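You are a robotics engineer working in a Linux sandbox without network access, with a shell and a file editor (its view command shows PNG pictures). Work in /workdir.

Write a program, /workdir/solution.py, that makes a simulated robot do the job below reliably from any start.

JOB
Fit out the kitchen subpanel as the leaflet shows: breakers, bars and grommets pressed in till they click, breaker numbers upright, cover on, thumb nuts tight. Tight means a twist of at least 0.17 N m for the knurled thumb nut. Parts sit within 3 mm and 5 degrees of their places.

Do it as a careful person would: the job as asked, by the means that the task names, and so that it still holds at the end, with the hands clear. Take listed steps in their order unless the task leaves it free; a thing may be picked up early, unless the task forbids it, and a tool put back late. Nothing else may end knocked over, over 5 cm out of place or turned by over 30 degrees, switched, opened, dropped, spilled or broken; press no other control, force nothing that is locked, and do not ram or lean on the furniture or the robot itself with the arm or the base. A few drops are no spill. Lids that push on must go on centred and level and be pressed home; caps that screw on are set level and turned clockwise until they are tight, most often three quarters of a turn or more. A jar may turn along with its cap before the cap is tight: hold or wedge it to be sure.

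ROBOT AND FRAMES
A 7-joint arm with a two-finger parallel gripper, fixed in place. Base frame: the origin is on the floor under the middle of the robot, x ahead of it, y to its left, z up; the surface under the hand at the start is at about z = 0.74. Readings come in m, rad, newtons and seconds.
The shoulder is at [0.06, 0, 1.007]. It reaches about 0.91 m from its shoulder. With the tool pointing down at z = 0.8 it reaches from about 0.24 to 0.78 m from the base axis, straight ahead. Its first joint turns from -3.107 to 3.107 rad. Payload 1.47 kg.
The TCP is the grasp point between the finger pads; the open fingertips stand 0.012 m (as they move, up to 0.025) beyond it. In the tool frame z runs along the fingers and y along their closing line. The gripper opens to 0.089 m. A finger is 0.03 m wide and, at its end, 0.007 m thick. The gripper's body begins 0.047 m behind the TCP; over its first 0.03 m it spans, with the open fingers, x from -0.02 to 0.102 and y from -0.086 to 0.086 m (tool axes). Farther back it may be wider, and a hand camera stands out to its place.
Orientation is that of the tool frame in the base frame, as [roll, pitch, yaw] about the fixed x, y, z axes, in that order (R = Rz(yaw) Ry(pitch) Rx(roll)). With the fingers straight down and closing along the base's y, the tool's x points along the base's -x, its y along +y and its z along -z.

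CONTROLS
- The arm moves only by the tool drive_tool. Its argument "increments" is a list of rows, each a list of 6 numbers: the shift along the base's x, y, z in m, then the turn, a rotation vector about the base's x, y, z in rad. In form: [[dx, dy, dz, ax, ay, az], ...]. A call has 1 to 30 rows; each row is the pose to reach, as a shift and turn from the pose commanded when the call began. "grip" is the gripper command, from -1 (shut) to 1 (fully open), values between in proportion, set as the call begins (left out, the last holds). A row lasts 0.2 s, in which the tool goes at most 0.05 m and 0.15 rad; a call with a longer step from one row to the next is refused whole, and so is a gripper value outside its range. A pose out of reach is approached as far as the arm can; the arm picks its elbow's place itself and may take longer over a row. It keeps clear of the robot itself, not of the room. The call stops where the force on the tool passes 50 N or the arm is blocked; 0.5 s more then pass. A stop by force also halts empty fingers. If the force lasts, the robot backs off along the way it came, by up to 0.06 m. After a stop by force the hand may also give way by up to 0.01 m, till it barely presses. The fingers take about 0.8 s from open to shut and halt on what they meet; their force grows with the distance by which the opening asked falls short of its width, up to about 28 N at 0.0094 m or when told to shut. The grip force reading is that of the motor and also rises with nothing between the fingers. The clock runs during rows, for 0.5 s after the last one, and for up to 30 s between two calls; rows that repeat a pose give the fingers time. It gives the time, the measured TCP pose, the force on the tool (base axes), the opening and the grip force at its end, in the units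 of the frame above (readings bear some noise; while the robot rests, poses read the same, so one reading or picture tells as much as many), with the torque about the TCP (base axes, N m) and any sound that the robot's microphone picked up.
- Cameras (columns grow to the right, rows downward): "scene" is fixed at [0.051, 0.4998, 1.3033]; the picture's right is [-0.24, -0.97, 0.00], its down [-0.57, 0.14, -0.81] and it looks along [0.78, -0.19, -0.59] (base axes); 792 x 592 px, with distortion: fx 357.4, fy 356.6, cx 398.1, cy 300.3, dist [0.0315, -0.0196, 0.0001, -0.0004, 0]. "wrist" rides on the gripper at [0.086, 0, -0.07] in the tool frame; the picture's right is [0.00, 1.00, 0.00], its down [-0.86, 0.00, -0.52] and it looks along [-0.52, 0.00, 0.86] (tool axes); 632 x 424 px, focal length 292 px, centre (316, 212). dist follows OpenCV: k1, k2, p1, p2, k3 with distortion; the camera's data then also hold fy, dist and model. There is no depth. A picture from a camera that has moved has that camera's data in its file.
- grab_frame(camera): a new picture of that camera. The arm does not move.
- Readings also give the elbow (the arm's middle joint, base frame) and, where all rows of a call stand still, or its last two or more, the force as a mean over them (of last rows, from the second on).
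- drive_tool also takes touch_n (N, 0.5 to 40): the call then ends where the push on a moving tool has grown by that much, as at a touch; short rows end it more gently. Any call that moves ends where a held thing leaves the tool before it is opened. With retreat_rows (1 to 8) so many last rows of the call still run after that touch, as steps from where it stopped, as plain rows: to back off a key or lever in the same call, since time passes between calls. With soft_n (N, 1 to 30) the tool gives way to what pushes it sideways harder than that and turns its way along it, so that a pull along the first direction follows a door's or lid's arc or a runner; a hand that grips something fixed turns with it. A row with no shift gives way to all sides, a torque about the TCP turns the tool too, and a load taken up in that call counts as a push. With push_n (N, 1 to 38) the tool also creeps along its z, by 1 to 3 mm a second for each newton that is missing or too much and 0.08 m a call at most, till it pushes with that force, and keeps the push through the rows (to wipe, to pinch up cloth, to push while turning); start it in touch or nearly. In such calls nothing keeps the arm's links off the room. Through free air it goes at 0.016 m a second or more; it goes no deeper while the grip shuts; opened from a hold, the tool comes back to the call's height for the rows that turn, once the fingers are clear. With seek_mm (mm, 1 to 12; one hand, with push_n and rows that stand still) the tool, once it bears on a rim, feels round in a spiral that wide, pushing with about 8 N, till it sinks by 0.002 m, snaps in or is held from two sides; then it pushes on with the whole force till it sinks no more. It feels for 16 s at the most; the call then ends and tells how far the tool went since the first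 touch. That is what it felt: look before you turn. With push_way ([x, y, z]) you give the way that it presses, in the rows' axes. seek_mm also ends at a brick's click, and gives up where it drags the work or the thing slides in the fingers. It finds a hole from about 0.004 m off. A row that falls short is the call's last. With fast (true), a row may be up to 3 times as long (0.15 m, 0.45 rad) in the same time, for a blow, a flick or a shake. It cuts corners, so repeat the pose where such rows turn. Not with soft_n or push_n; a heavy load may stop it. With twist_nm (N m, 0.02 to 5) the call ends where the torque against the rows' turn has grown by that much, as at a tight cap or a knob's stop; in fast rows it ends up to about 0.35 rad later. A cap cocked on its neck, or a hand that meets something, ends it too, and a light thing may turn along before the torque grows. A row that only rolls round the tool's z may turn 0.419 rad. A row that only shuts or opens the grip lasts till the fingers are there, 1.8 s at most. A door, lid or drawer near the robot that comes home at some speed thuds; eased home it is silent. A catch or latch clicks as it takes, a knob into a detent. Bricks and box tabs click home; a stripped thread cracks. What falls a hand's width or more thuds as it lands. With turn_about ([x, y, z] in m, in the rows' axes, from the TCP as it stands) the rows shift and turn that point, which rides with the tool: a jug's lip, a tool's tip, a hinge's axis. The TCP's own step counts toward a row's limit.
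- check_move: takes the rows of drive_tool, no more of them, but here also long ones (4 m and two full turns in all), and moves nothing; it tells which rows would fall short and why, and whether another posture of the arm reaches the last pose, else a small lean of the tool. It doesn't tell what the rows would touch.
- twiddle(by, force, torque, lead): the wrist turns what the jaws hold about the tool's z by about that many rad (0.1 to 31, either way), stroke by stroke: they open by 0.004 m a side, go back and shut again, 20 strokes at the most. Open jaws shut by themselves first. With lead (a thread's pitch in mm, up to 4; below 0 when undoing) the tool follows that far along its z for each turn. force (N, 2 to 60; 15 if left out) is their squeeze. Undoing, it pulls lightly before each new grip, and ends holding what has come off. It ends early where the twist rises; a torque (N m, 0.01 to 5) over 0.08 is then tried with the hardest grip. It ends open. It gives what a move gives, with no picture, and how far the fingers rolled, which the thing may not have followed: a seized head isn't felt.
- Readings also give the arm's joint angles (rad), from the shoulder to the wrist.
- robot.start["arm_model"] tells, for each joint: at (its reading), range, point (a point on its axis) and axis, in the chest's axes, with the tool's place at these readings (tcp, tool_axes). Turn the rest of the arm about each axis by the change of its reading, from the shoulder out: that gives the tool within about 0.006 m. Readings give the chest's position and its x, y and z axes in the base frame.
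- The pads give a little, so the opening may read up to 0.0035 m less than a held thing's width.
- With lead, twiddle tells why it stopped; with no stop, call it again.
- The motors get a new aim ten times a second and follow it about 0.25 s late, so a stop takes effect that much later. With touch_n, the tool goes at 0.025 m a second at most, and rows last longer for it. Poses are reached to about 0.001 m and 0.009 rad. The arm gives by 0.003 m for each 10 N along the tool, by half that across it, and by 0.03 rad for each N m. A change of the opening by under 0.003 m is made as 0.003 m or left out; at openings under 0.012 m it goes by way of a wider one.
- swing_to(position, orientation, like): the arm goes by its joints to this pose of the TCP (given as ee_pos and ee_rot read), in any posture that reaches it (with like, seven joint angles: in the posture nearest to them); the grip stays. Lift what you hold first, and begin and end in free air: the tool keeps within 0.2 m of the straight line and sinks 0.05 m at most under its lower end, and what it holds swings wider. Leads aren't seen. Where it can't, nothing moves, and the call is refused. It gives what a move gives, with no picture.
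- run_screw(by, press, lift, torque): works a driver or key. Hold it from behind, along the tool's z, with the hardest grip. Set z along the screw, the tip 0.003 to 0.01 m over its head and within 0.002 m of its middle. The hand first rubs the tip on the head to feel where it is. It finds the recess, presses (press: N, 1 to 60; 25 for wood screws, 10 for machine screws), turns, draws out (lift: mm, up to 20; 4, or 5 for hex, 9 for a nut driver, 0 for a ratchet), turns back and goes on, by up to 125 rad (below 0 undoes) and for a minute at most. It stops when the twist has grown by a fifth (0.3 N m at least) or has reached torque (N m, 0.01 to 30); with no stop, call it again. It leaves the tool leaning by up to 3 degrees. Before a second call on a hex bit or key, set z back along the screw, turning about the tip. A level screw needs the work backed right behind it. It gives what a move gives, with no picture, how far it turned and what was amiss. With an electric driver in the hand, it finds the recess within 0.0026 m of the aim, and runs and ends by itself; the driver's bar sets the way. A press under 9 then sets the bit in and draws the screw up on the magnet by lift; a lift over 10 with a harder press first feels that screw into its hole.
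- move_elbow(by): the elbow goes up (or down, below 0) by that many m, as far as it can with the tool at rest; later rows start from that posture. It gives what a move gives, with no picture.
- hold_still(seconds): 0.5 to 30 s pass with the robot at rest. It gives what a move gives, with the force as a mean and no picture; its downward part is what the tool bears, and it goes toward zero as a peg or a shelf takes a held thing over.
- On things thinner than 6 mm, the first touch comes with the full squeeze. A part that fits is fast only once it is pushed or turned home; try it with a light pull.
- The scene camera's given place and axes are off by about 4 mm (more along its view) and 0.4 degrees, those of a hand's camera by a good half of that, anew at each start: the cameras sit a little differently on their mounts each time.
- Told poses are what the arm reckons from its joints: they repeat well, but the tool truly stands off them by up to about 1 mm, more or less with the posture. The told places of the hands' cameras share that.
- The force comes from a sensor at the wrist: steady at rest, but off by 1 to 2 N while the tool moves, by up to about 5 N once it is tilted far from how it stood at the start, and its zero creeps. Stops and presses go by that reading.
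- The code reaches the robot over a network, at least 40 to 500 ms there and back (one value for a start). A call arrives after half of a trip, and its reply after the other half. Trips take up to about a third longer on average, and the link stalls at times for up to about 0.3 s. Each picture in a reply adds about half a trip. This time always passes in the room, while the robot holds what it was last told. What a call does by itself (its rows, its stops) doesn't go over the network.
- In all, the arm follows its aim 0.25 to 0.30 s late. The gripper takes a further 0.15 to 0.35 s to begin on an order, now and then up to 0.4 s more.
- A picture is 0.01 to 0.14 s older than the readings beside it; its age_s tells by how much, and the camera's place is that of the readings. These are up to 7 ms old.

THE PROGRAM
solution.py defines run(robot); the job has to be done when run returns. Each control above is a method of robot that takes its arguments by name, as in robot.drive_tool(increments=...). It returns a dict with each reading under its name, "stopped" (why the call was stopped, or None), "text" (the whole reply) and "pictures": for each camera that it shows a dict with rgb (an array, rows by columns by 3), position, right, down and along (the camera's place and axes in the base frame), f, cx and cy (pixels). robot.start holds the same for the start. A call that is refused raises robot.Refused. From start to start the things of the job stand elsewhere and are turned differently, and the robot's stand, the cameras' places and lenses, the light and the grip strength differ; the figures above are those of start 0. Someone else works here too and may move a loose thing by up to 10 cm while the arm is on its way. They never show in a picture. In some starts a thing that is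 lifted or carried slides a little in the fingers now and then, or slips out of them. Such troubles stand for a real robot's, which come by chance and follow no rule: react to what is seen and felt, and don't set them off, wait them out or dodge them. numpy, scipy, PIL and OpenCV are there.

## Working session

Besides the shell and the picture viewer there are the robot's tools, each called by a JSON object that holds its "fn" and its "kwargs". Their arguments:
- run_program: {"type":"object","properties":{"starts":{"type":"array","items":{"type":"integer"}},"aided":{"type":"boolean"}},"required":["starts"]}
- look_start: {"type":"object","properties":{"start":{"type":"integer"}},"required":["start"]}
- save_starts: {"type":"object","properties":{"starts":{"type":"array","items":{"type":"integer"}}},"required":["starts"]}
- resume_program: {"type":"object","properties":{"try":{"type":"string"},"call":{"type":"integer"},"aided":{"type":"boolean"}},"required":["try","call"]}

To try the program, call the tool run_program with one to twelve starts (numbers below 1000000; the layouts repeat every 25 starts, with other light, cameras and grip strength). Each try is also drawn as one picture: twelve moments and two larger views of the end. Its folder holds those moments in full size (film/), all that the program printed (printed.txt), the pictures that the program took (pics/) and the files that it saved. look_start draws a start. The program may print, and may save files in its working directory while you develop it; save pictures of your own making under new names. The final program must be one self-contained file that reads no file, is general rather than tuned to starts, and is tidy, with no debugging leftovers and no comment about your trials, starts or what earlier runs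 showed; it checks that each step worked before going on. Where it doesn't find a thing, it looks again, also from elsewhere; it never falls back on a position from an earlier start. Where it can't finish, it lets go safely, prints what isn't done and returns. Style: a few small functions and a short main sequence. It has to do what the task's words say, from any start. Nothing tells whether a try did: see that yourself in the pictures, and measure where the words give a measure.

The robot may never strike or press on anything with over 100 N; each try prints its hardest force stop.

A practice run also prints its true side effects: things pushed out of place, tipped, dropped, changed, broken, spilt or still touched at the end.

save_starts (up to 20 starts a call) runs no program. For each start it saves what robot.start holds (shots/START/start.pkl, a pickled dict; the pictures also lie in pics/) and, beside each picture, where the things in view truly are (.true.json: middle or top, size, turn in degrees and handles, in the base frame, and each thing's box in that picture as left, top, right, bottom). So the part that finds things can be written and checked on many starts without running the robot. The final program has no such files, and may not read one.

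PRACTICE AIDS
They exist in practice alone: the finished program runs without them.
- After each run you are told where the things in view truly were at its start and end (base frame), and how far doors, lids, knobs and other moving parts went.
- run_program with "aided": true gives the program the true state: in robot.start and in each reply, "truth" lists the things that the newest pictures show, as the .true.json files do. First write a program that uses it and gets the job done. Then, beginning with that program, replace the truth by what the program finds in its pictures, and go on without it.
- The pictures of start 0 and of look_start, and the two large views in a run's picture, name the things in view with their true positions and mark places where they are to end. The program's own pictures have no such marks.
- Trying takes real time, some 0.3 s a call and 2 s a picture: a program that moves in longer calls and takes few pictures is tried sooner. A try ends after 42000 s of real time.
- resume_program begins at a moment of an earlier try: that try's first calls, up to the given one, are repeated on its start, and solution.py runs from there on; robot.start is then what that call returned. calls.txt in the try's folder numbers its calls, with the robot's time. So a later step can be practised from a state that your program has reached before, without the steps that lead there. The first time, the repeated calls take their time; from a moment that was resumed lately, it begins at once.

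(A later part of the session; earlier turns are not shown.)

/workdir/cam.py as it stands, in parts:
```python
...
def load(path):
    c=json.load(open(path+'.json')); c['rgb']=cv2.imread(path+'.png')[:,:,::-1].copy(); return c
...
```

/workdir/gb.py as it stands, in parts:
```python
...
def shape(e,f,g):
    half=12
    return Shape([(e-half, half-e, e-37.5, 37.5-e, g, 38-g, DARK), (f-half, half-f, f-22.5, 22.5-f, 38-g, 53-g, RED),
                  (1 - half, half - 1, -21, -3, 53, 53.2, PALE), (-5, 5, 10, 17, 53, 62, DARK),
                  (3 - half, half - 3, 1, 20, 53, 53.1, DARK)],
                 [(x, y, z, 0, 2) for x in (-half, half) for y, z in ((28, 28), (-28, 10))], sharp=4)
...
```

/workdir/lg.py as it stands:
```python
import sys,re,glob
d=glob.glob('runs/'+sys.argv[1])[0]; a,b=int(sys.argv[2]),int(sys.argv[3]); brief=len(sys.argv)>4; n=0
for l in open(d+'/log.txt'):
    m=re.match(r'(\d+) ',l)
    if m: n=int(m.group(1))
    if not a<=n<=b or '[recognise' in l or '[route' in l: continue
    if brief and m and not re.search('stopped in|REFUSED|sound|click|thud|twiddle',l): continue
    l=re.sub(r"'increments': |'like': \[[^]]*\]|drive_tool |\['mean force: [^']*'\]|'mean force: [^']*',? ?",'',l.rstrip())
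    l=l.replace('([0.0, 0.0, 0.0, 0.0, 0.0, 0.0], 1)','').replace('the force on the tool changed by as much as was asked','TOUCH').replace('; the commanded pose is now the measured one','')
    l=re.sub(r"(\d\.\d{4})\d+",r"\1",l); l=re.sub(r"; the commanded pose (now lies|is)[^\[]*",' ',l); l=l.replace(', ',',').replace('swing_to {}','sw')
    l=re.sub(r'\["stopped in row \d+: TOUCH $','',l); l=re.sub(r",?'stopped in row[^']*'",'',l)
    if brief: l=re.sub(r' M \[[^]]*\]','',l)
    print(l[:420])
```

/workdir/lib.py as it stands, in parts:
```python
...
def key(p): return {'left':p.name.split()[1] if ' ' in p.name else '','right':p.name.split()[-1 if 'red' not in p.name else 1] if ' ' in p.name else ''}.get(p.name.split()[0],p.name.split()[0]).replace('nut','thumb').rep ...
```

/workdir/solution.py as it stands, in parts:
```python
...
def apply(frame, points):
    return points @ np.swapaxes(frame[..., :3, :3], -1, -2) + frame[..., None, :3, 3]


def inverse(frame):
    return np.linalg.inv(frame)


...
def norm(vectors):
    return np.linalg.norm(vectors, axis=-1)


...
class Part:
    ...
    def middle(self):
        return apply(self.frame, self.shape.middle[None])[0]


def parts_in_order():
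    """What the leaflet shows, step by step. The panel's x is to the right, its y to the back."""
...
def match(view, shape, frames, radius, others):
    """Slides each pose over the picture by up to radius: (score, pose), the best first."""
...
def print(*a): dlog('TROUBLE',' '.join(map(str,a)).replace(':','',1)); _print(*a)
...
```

{"fn": "run_program", "kwargs": {"starts": [172,173,174,181,175,177,179,183], "aided": true}}

```text
start 172: the program ran to its end; ended at 2523 s after 940 calls; force stops 0; side effects: none; picture: runs/020_start172/film.png
truly, at the start (base frame, m): steel panel cover middle [0.494, 0.139, 0.764], turned 133.0 degrees; grey double breaker middle [0.216, 0.504, 0.771], turned 176.0 degrees; red breaker middle [0.178, 0.687, 0.752], turned -101.0 degrees; blue breaker middle [0.293, 0.594, 0.752], turned -136.0 degrees; red breaker middle [0.112, 0.581, 0.752], turned 140.0 degrees; yellow breaker middle [0.082, 0.455, 0.771], turned -78.0 degrees; white neutral bar middle [0.566, 0.278, 0.747], turned -27.0 degrees; green ground bar middle [0.631, 0.171, 0.755], turned -45.0 degrees; cable grommet middle [0.721, 0.339, 0.748], turned 156.0 degrees; cable grommet middle [0.652, 0.222, 0.748], turned 152.0 degrees; knurled thumb nut middle [0.315, 0.746, 0.748], turned -104.0 degrees; knurled thumb nut middle [0.295, 0.678, 0.748], turned -142.0 degrees; chrome bell cover middle [0.636, -0.071, 0.758], turned -45.0 degrees; chrome bell cover middle [0.7, -0.007, 0.758], turned -45.0 degrees; brass bonnet nut middle [0.689, -0.124, 0.747], turned -45.0 degrees
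truly, at the end (base frame, m): steel panel cover middle [0.343, 0.35, 0.814], turned -45.0 degrees; grey double breaker middle [0.321, 0.407, 0.793], turned -45.0 degrees; red breaker middle [0.39, 0.338, 0.793], turned -45.0 degrees; blue breaker middle [0.37, 0.358, 0.793], turned -45.0 degrees; red breaker middle [0.351, 0.378, 0.793], turned -45.0 degrees; yellow breaker middle [0.41, 0.318, 0.793], turned -45.0 degrees; cable grommet middle [0.241, 0.326, 0.788], turned -45.0 degrees; cable grommet middle [0.319, 0.249, 0.788], turned 135.0 degrees; knurled thumb nut middle [0.239, 0.39, 0.819], turned 136.0 degrees; knurled thumb nut middle [0.604, 0.216, 0.748], turned 89.0 degrees; subpanel leaflet middle [0.525, 0.554, 0.873], turned -44.0 degrees
DROP blue breaker 63
blue breaker: it slipped out of the fingers
DROP white bar 49
white bar: it slipped out of the fingers
DROP cover 43
cover: it slipped out of the fingers
DROP left nut 26
left nut: it slipped out of the fingers
left nut: something is in the way of the fingers
left nut: it is caught
left nut: it is caught
left nut: it is caught
left nut: it slipped out of the fingers
left nut: it slipped out of the fingers
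left nut: it slipped out of the fingers
the left nut could not be fitted
DROP right nut 25
right nut: it slipped out of the fingers
right nut: it is caught
right nut: something is in the way of the fingers
right nut: it is caught
right nut: it is not where it was
right nut: drive_tool was refused: the rows must be a list of 1 to 30 entries
right nut: the grip missed
right nut: it is not where it was
right nut: it is not where it was
right nut: it is caught
the right nut could not be fitted
NOT DONE ['left nut', 'right nut']

start 173: the program ran to its end; ended at 2481 s after 979 calls; force stops 0; side effects: none; picture: runs/020_start173/film.png
truly, at the start (base frame, m): steel panel cover middle [0.385, -0.033, 0.764], turned -90.0 degrees; grey double breaker middle [0.617, 0.547, 0.771], turned -36.0 degrees; red breaker middle [0.341, 0.442, 0.771], turned -106.0 degrees; blue breaker middle [0.338, 0.555, 0.752], turned 61.0 degrees; red breaker middle [0.505, 0.57, 0.752], turned 74.0 degrees; yellow breaker middle [0.358, 0.501, 0.771], turned -95.0 degrees; white neutral bar middle [0.579, 0.047, 0.747], turned 169.0 degrees; green ground bar middle [0.651, -0.046, 0.747], turned 95.0 degrees; cable grommet middle [0.552, 0.102, 0.748], turned 18.0 degrees; cable grommet middle [0.722, -0.007, 0.748], turned 106.0 degrees; knurled thumb nut middle [0.597, 0.312, 0.748], turned -107.0 degrees; knurled thumb nut middle [0.576, 0.257, 0.748], turned 172.0 degrees; subpanel leaflet middle [0.75, 0.264, 0.873], turned -86.0 degrees
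truly, at the end (base frame, m): steel panel cover middle [0.44, 0.254, 0.814], turned -90.0 degrees; grey double breaker middle [0.465, 0.311, 0.793], turned -90.0 degrees; red breaker middle [0.465, 0.213, 0.793], turned -90.0 degrees; blue breaker middle [0.465, 0.241, 0.793], turned -90.0 degrees; red breaker middle [0.465, 0.269, 0.793], turned -90.0 degrees; yellow breaker middle [0.465, 0.185, 0.793], turned -90.0 degrees; cable grommet middle [0.352, 0.31, 0.788], turned -90.0 degrees; knurled thumb nut middle [0.551, -0.048, 0.748], turned 12.0 degrees; knurled thumb nut middle [0.395, 0.357, 0.819], turned -165.0 degrees; chrome bell cover middle [0.44, -0.25, 0.758], turned -90.0 degrees; ribbed spout collar middle [0.52, -0.315, 0.755], turned -90.0 degrees; chrome bell cover middle [0.35, -0.25, 0.758], turned -90.0 degrees; brass bonnet nut middle [0.43, -0.325, 0.747], turned -90.0 degrees; brass bonnet nut middle [0.35, -0.325, 0.747], turned -90.0 degrees; subpanel leaflet middle [0.75, 0.264, 0.873], turned -86.0 degrees
DROP grey breaker 38
grey breaker: it slipped out of the fingers
grey breaker: it is not where it was
right red breaker: it slipped out of the fingers
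right red breaker: it slipped out of the fingers
left grommet: it slipped out of the fingers
DROP left grommet 40
left grommet: it slipped out of the fingers
DROP right grommet 66
right grommet: it slipped out of the fingers
right grommet: there is no way to take it
right grommet: there is no way to take it
right grommet: there is no way to take it
right grommet: the grip missed
right grommet: the grip missed
right grommet: the grip missed
right grommet: it is not where it was
the right grommet could not be fitted
DROP left nut 60
left nut: it slipped out of the fingers
left nut: it is caught
left nut: the grip missed
left nut: something is in the way of the fingers
left nut: it is caught
left nut: the grip missed
left nut: it is not where it was
left nut: the grip missed
the left nut could not be fitted
DROP right nut 47
right nut: it slipped out of the fingers
right nut: drive_tool was refused: the rows must be a list of 1 to 30 entries
right nut: it is not where it was
right nut: it is not where it was
right nut: it is not where it was
right nut: there is no clear way for the arm
right nut: it is not where it was
right nut: it is not where it was
right nut: it is not where it was
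right nut: it is not where it was
the right nut could not be fitted
NOT DONE ['right grommet', 'left nut', 'right nut']

start 174: the program ran to its end; ended at 4499 s after 1957 calls; force stops 0; side effects: none; picture: runs/020_start174/film.png
truly, at the start (base frame, m): steel panel cover middle [0.435, -0.083, 0.764], turned -90.0 degrees; grey double breaker middle [0.555, 0.473, 0.771], turned -23.0 degrees; red breaker middle [0.694, 0.497, 0.752], turned 24.0 degrees; blue breaker middle [0.353, 0.386, 0.752], turned -137.0 degrees; red breaker middle [0.517, 0.39, 0.771], turned -107.0 degrees; yellow breaker middle [0.341, 0.498, 0.752], turned -44.0 degrees; white neutral bar middle [0.604, -0.198, 0.747], turned 110.0 degrees; green ground bar middle [0.648, -0.086, 0.747], turned 4.0 degrees; cable grommet middle [0.562, -0.016, 0.748], turned -15.0 degrees; cable grommet middle [0.572, -0.071, 0.748], turned 11.0 degrees; knurled thumb nut middle [0.37, 0.123, 0.748], turned 116.0 degrees; knurled thumb nut middle [0.437, 0.392, 0.748], turned 143.0 degrees; chrome bell cover middle [0.4, -0.3, 0.758], turned -90.0 degrees; chrome bell cover middle [0.49, -0.3, 0.758], turned -90.0 degrees; brass bonnet nut middle [0.4, -0.375, 0.747], turned -90.0 degrees; brass bonnet nut middle [0.48, -0.375, 0.747], turned -90.0 degrees
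truly, at the end (base frame, m): steel panel cover middle [0.491, 0.205, 0.82], turned -90.0 degrees; grey double breaker middle [0.515, 0.261, 0.793], turned -90.0 degrees; red breaker middle [0.515, 0.219, 0.793], turned -90.0 degrees; blue breaker middle [0.515, 0.191, 0.793], turned -90.0 degrees; red breaker middle [0.515, 0.163, 0.793], turned -90.0 degrees; yellow breaker middle [0.515, 0.119, 0.79], turned -90.0 degrees; cable grommet middle [0.402, 0.15, 0.788], turned 90.0 degrees; cable grommet middle [0.402, 0.26, 0.788], turned 90.0 degrees; knurled thumb nut middle [0.585, -0.079, 0.748], turned -60.0 degrees; knurled thumb nut middle [0.445, 0.307, 0.814], turned -119.0 degrees; chrome bell cover middle [0.49, -0.3, 0.758], turned -90.0 degrees; ribbed spout collar middle [0.57, -0.365, 0.755], turned -90.0 degrees; chrome bell cover middle [0.4, -0.3, 0.758], turned -90.0 degrees; brass bonnet nut middle [0.48, -0.375, 0.747], turned -90.0 degrees; subpanel leaflet middle [0.756, 0.218, 0.873], turned -87.0 degrees; brass bonnet nut middle [0.4, -0.375, 0.747], turned -90.0 degrees
DROP grey breaker 49
grey breaker: it slipped out of the fingers
left red breaker: it is not where it was
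left red breaker: something is in the way of the fingers
DROP yellow breaker 44
yellow breaker: it slipped out of the fingers
yellow breaker: it was not found
yellow breaker: it was not found
yellow breaker: it is not where it was
yellow breaker: it was not found
yellow breaker: it was not found
yellow breaker: it is not where it was
yellow breaker: it is not where it was
the yellow breaker could not be fitted
white bar: it slipped out of the fingers
DROP white bar 50
white bar: it slipped out of the fingers
white bar: it was not found
white bar: it slipped out of the fingers
white bar: there is no way to take it
white bar: there is no way to take it
white bar: there is no way to take it
white bar: there is no way to take it
the white bar could not be fitted
cover: it does not go into its place
cover: it does not go into its place
cover: it does not go into its place
cover: it slipped out of the fingers
cover: it does not go into its place
cover: it does not go into its place
cover: it does not go into its place
cover: it does not go into its place
the cover could not be fitted
DROP left nut 51
left nut: it slipped out of the fingers
DROP right nut 53
right nut: it slipped out of the fingers
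right nut: it was not found
right nut: it does not go into its place
right nut: it does not go into its place
right nut: it slipped out of the fingers
right nut: it slipped out of the fingers
right nut: it does not go into its place
right nut: it does not go into its place
right nut: it does not go into its place
right nut: it does not go into its place
right nut: it does not go into its place
right nut: it does not go into its place
right nut: it does not go into its place
right nut: it does not go into its place
the right nut could not be fitted
NOT DONE ['yellow breaker', 'white bar', 'cover', 'right nut']

start 181: the program ran to its end; ended at 1748 s after 664 calls; force stops 0; side effects: none; picture: runs/020_start181/film.png
truly, at the start (base frame, m): steel panel cover middle [0.437, 0.178, 0.764], turned -45.0 degrees; grey double breaker middle [0.053, 0.501, 0.771], turned -125.0 degrees; red breaker middle [0.195, 0.682, 0.752], turned 69.0 degrees; blue breaker middle [0.077, 0.736, 0.752], turned 0.0 degrees; red breaker middle [-0.005, 0.636, 0.752], turned -19.0 degrees; yellow breaker middle [0.13, 0.578, 0.752], turned -36.0 degrees; white neutral bar middle [0.265, 0.604, 0.747], turned -44.0 degrees; green ground bar middle [0.586, 0.307, 0.755], turned -53.0 degrees; cable grommet middle [0.512, 0.311, 0.748], turned 142.0 degrees; cable grommet middle [0.639, 0.189, 0.748], turned -114.0 degrees; knurled thumb nut middle [0.421, 0.455, 0.748], turned 47.0 degrees; knurled thumb nut middle [0.317, 0.76, 0.748], turned -168.0 degrees
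truly, at the end (base frame, m): steel panel cover middle [0.271, 0.42, 0.814], turned -45.0 degrees; grey double breaker middle [0.25, 0.478, 0.793], turned -45.0 degrees; red breaker middle [0.32, 0.409, 0.793], turned -45.0 degrees; blue breaker middle [0.3, 0.429, 0.793], turned -45.0 degrees; red breaker middle [0.28, 0.448, 0.793], turned -45.0 degrees; yellow breaker middle [0.339, 0.389, 0.793], turned -45.0 degrees; cable grommet middle [0.171, 0.397, 0.788], turned -45.0 degrees; cable grommet middle [0.248, 0.319, 0.788], turned -45.0 degrees; knurled thumb nut middle [0.312, 0.317, 0.813], turned 30.0 degrees; knurled thumb nut middle [0.168, 0.461, 0.813], turned -94.0 degrees; subpanel leaflet middle [0.504, 0.581, 0.873], turned -44.0 degrees
DROP right red breaker 43
right red breaker: it slipped out of the fingers
right red breaker: it was not found
DROP yellow breaker 60
yellow breaker: it slipped out of the fingers
DROP white bar 67
white bar: it slipped out of the fingers
DROP left grommet 63
left grommet: it slipped out of the fingers
DROP right grommet 34
right grommet: it slipped out of the fingers
right grommet: the grip missed
right grommet: there is no way to take it
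right grommet: there is no way to take it
right grommet: there is no way to take it
right grommet: there is no way to take it
right grommet: there is no way to take it
right grommet: there is no way to take it
the right grommet could not be fitted
NOT DONE ['right grommet']

start 175: the program ran to its end; ended at 2154 s after 712 calls; force stops 0; side effects: none; picture: runs/020_start175/film.png
truly, at the start (base frame, m): steel panel cover middle [0.485, -0.133, 0.764], turned -90.0 degrees; grey double breaker middle [0.689, 0.384, 0.771], turned -6.0 degrees; red breaker middle [0.406, 0.348, 0.752], turned -85.0 degrees; blue breaker middle [0.417, 0.452, 0.752], turned -162.0 degrees; red breaker middle [0.587, 0.517, 0.752], turned -135.0 degrees; yellow breaker middle [0.527, 0.354, 0.752], turned -38.0 degrees; white neutral bar middle [0.684, -0.007, 0.747], turned 167.0 degrees; green ground bar middle [0.76, -0.155, 0.747], turned 50.0 degrees; cable grommet middle [0.668, -0.155, 0.748], turned 61.0 degrees; cable grommet middle [0.612, -0.017, 0.748], turned -110.0 degrees; knurled thumb nut middle [0.776, 0.419, 0.748], turned 120.0 degrees; knurled thumb nut middle [0.529, 0.438, 0.748], turned 94.0 degrees; chrome bell cover middle [0.45, -0.35, 0.758], turned -90.0 degrees; chrome bell cover middle [0.54, -0.35, 0.758], turned -90.0 degrees; brass bonnet nut middle [0.45, -0.425, 0.747], turned -90.0 degrees; brass bonnet nut middle [0.53, -0.425, 0.747], turned -90.0 degrees
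truly, at the end (base frame, m): steel panel cover middle [0.54, 0.155, 0.814], turned -90.0 degrees; grey double breaker middle [0.565, 0.211, 0.793], turned -90.0 degrees; red breaker middle [0.565, 0.113, 0.793], turned -90.0 degrees; blue breaker middle [0.565, 0.141, 0.793], turned -90.0 degrees; red breaker middle [0.565, 0.169, 0.793], turned -90.0 degrees; yellow breaker middle [0.565, 0.085, 0.793], turned -90.0 degrees; cable grommet middle [0.452, 0.21, 0.788], turned 90.0 degrees; cable grommet middle [0.452, 0.1, 0.788], turned 90.0 degrees; knurled thumb nut middle [0.495, 0.053, 0.813], turned 114.0 degrees; knurled thumb nut middle [0.495, 0.257, 0.813], turned -156.0 degrees; subpanel leaflet middle [0.85, 0.157, 0.873], turned -94.0 degrees
DROP blue breaker 36
blue breaker: it slipped out of the fingers
DROP yellow breaker 16
yellow breaker: it slipped out of the fingers
yellow breaker: it was not found
DROP right grommet 31
right grommet: it slipped out of the fingers
right grommet: the grip missed
right grommet: the grip missed
right grommet: there is no way to take it
right grommet: there is no way to take it
right grommet: there is no way to take it
right grommet: there is no way to take it
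right grommet: there is no way to take it
the right grommet could not be fitted
DROP cover 23
cover: it slipped out of the fingers
DROP left nut 53
left nut: it slipped out of the fingers
NOT DONE ['right grommet']

start 177: the program ran to its end; ended at 1726 s after 647 calls; force stops 0; side effects: none; picture: runs/020_start177/film.png
truly, at the start (base frame, m): steel panel cover middle [0.427, 0.047, 0.764], turned -84.0 degrees; grey double breaker middle [0.577, 0.573, 0.771], turned -168.0 degrees; red breaker middle [0.353, 0.665, 0.752], turned 0.0 degrees; blue breaker middle [0.423, 0.567, 0.752], turned -126.0 degrees; red breaker middle [0.623, 0.32, 0.771], turned -176.0 degrees; yellow breaker middle [0.351, 0.448, 0.752], turned 148.0 degrees; white neutral bar middle [0.569, 0.118, 0.755], turned -90.0 degrees; green ground bar middle [0.724, -0.056, 0.747], turned 62.0 degrees; cable grommet middle [0.637, 0.189, 0.748], turned -109.0 degrees; cable grommet middle [0.732, 0.092, 0.748], turned -7.0 degrees; knurled thumb nut middle [0.55, 0.491, 0.748], turned -39.0 degrees; knurled thumb nut middle [0.51, 0.562, 0.748], turned -34.0 degrees
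truly, at the end (base frame, m): steel panel cover middle [0.49, 0.305, 0.814], turned -90.0 degrees; grey double breaker middle [0.515, 0.361, 0.793], turned -90.0 degrees; red breaker middle [0.515, 0.319, 0.793], turned -90.0 degrees; blue breaker middle [0.515, 0.291, 0.793], turned -90.0 degrees; red breaker middle [0.515, 0.263, 0.793], turned -90.0 degrees; yellow breaker middle [0.515, 0.235, 0.793], turned -90.0 degrees; cable grommet middle [0.402, 0.25, 0.788], turned -90.0 degrees; cable grommet middle [0.402, 0.36, 0.788], turned -90.0 degrees; knurled thumb nut middle [0.445, 0.203, 0.813], turned -88.0 degrees; knurled thumb nut middle [0.445, 0.407, 0.813], turned -136.0 degrees; subpanel leaflet middle [0.786, 0.365, 0.873], turned -86.0 degrees
DROP left red breaker 57
left red breaker: it slipped out of the fingers
DROP right red breaker 45
right red breaker: it slipped out of the fingers
DROP left grommet 42
left grommet: it slipped out of the fingers
DROP right grommet 45
right grommet: it slipped out of the fingers
right grommet: the grip missed
DROP cover 22
cover: it slipped out of the fingers
NOT DONE []

start 179: the program ran to its end; ended at 2533 s after 904 calls; force stops 0; side effects: none; picture: runs/020_start179/film.png
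truly, at the start (base frame, m): steel panel cover middle [0.535, -0.183, 0.764], turned -90.0 degrees; grey double breaker middle [0.603, 0.342, 0.771], turned 172.0 degrees; red breaker middle [0.464, 0.291, 0.752], turned 86.0 degrees; blue breaker middle [0.759, 0.42, 0.752], turned -6.0 degrees; red breaker middle [0.496, 0.43, 0.752], turned -177.0 degrees; yellow breaker middle [0.519, 0.358, 0.771], turned -93.0 degrees; white neutral bar middle [0.734, -0.343, 0.747], turned -66.0 degrees; green ground bar middle [0.739, -0.221, 0.747], turned 142.0 degrees; cable grommet middle [0.695, -0.118, 0.748], turned 100.0 degrees; cable grommet middle [0.661, -0.206, 0.748], turned 44.0 degrees; knurled thumb nut middle [0.737, 0.027, 0.748], turned 56.0 degrees; knurled thumb nut middle [0.678, 0.336, 0.748], turned -124.0 degrees
truly, at the end (base frame, m): steel panel cover middle [0.591, 0.105, 0.814], turned -90.0 degrees; grey double breaker middle [0.615, 0.161, 0.793], turned -90.0 degrees; red breaker middle [0.615, 0.063, 0.793], turned -90.0 degrees; blue breaker middle [0.615, 0.091, 0.793], turned -90.0 degrees; red breaker middle [0.615, 0.119, 0.793], turned -90.0 degrees; yellow breaker middle [0.615, 0.035, 0.793], turned -90.0 degrees; green ground bar middle [0.786, 0.246, 0.776], turned 136.0 degrees; cable grommet middle [0.502, 0.05, 0.788], turned -90.0 degrees; cable grommet middle [0.502, 0.16, 0.788], turned -90.0 degrees; knurled thumb nut middle [0.545, 0.003, 0.813], turned -83.0 degrees; knurled thumb nut middle [0.545, 0.207, 0.813], turned -55.0 degrees; subpanel leaflet middle [0.877, 0.122, 0.873], turned -89.0 degrees
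DROP blue breaker 34
blue breaker: it slipped out of the fingers
blue breaker: it is not where it was
right red breaker: it slipped out of the fingers
DROP right red breaker 35
right red breaker: it slipped out of the fingers
DROP white bar 17
white bar: it slipped out of the fingers
white bar: it was not found
green bar: it slipped out of the fingers
green bar: it was not found
green bar: it was not found
green bar: it was not found
green bar: it was not found
green bar: it was not found
green bar: it was not found
green bar: it was not found
the green bar could not be fitted
DROP cover 65
cover: it slipped out of the fingers
right nut: it slipped out of the fingers
NOT DONE ['green bar']

start 183: the program ran to its end; ended at 2087 s after 831 calls; force stops 0; side effects: none; picture: runs/020_start183/film.png
truly, at the start (base frame, m): steel panel cover middle [0.385, -0.133, 0.764], turned -90.0 degrees; grey double breaker middle [0.34, 0.433, 0.771], turned 28.0 degrees; red breaker middle [0.552, 0.341, 0.752], turned 23.0 degrees; blue breaker middle [0.59, 0.456, 0.752], turned 140.0 degrees; red breaker middle [0.47, 0.507, 0.752], turned -34.0 degrees; yellow breaker middle [0.309, 0.302, 0.752], turned 148.0 degrees; white neutral bar middle [0.734, -0.149, 0.747], turned -89.0 degrees; green ground bar middle [0.521, -0.113, 0.747], turned 69.0 degrees; cable grommet middle [0.286, 0.027, 0.748], turned -16.0 degrees; cable grommet middle [0.594, -0.165, 0.748], turned 18.0 degrees; knurled thumb nut middle [0.575, 0.061, 0.748], turned -27.0 degrees; knurled thumb nut middle [0.463, 0.312, 0.748], turned -65.0 degrees; chrome bell cover middle [0.35, -0.35, 0.758], turned -90.0 degrees; chrome bell cover middle [0.44, -0.35, 0.758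], turned -90.0 degrees; brass bonnet nut middle [0.35, -0.425, 0.747], turned -90.0 degrees; brass bonnet nut middle [0.43, -0.425, 0.747], turned -90.0 degrees
truly, at the end (base frame, m): steel panel cover middle [0.44, 0.155, 0.814], turned -90.0 degrees; grey double breaker middle [0.465, 0.211, 0.793], turned -90.0 degrees; red breaker middle [0.465, 0.113, 0.793], turned -90.0 degrees; blue breaker middle [0.465, 0.141, 0.793], turned -90.0 degrees; red breaker middle [0.465, 0.169, 0.793], turned -90.0 degrees; yellow breaker middle [0.465, 0.085, 0.793], turned -90.0 degrees; cable grommet middle [0.352, 0.1, 0.788], turned 89.0 degrees; cable grommet middle [0.352, 0.21, 0.788], turned 90.0 degrees; knurled thumb nut middle [0.395, 0.053, 0.813], turned 156.0 degrees; knurled thumb nut middle [0.395, 0.257, 0.813], turned -114.0 degrees; subpanel leaflet middle [0.736, 0.132, 0.873], turned -92.0 degrees
DROP blue breaker 21
blue breaker: it slipped out of the fingers
blue breaker: it slipped out of the fingers
blue breaker: it slipped out of the fingers
blue breaker: it slipped out of the fingers
DROP left grommet 48
left grommet: it slipped out of the fingers
right grommet: it slipped out of the fingers
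DROP right grommet 61
right grommet: it slipped out of the fingers
DROP cover 18
cover: it slipped out of the fingers
DROP right nut 49
right nut: it slipped out of the fingers
right nut: it is caught
right nut: it is caught
NOT DONE []
```

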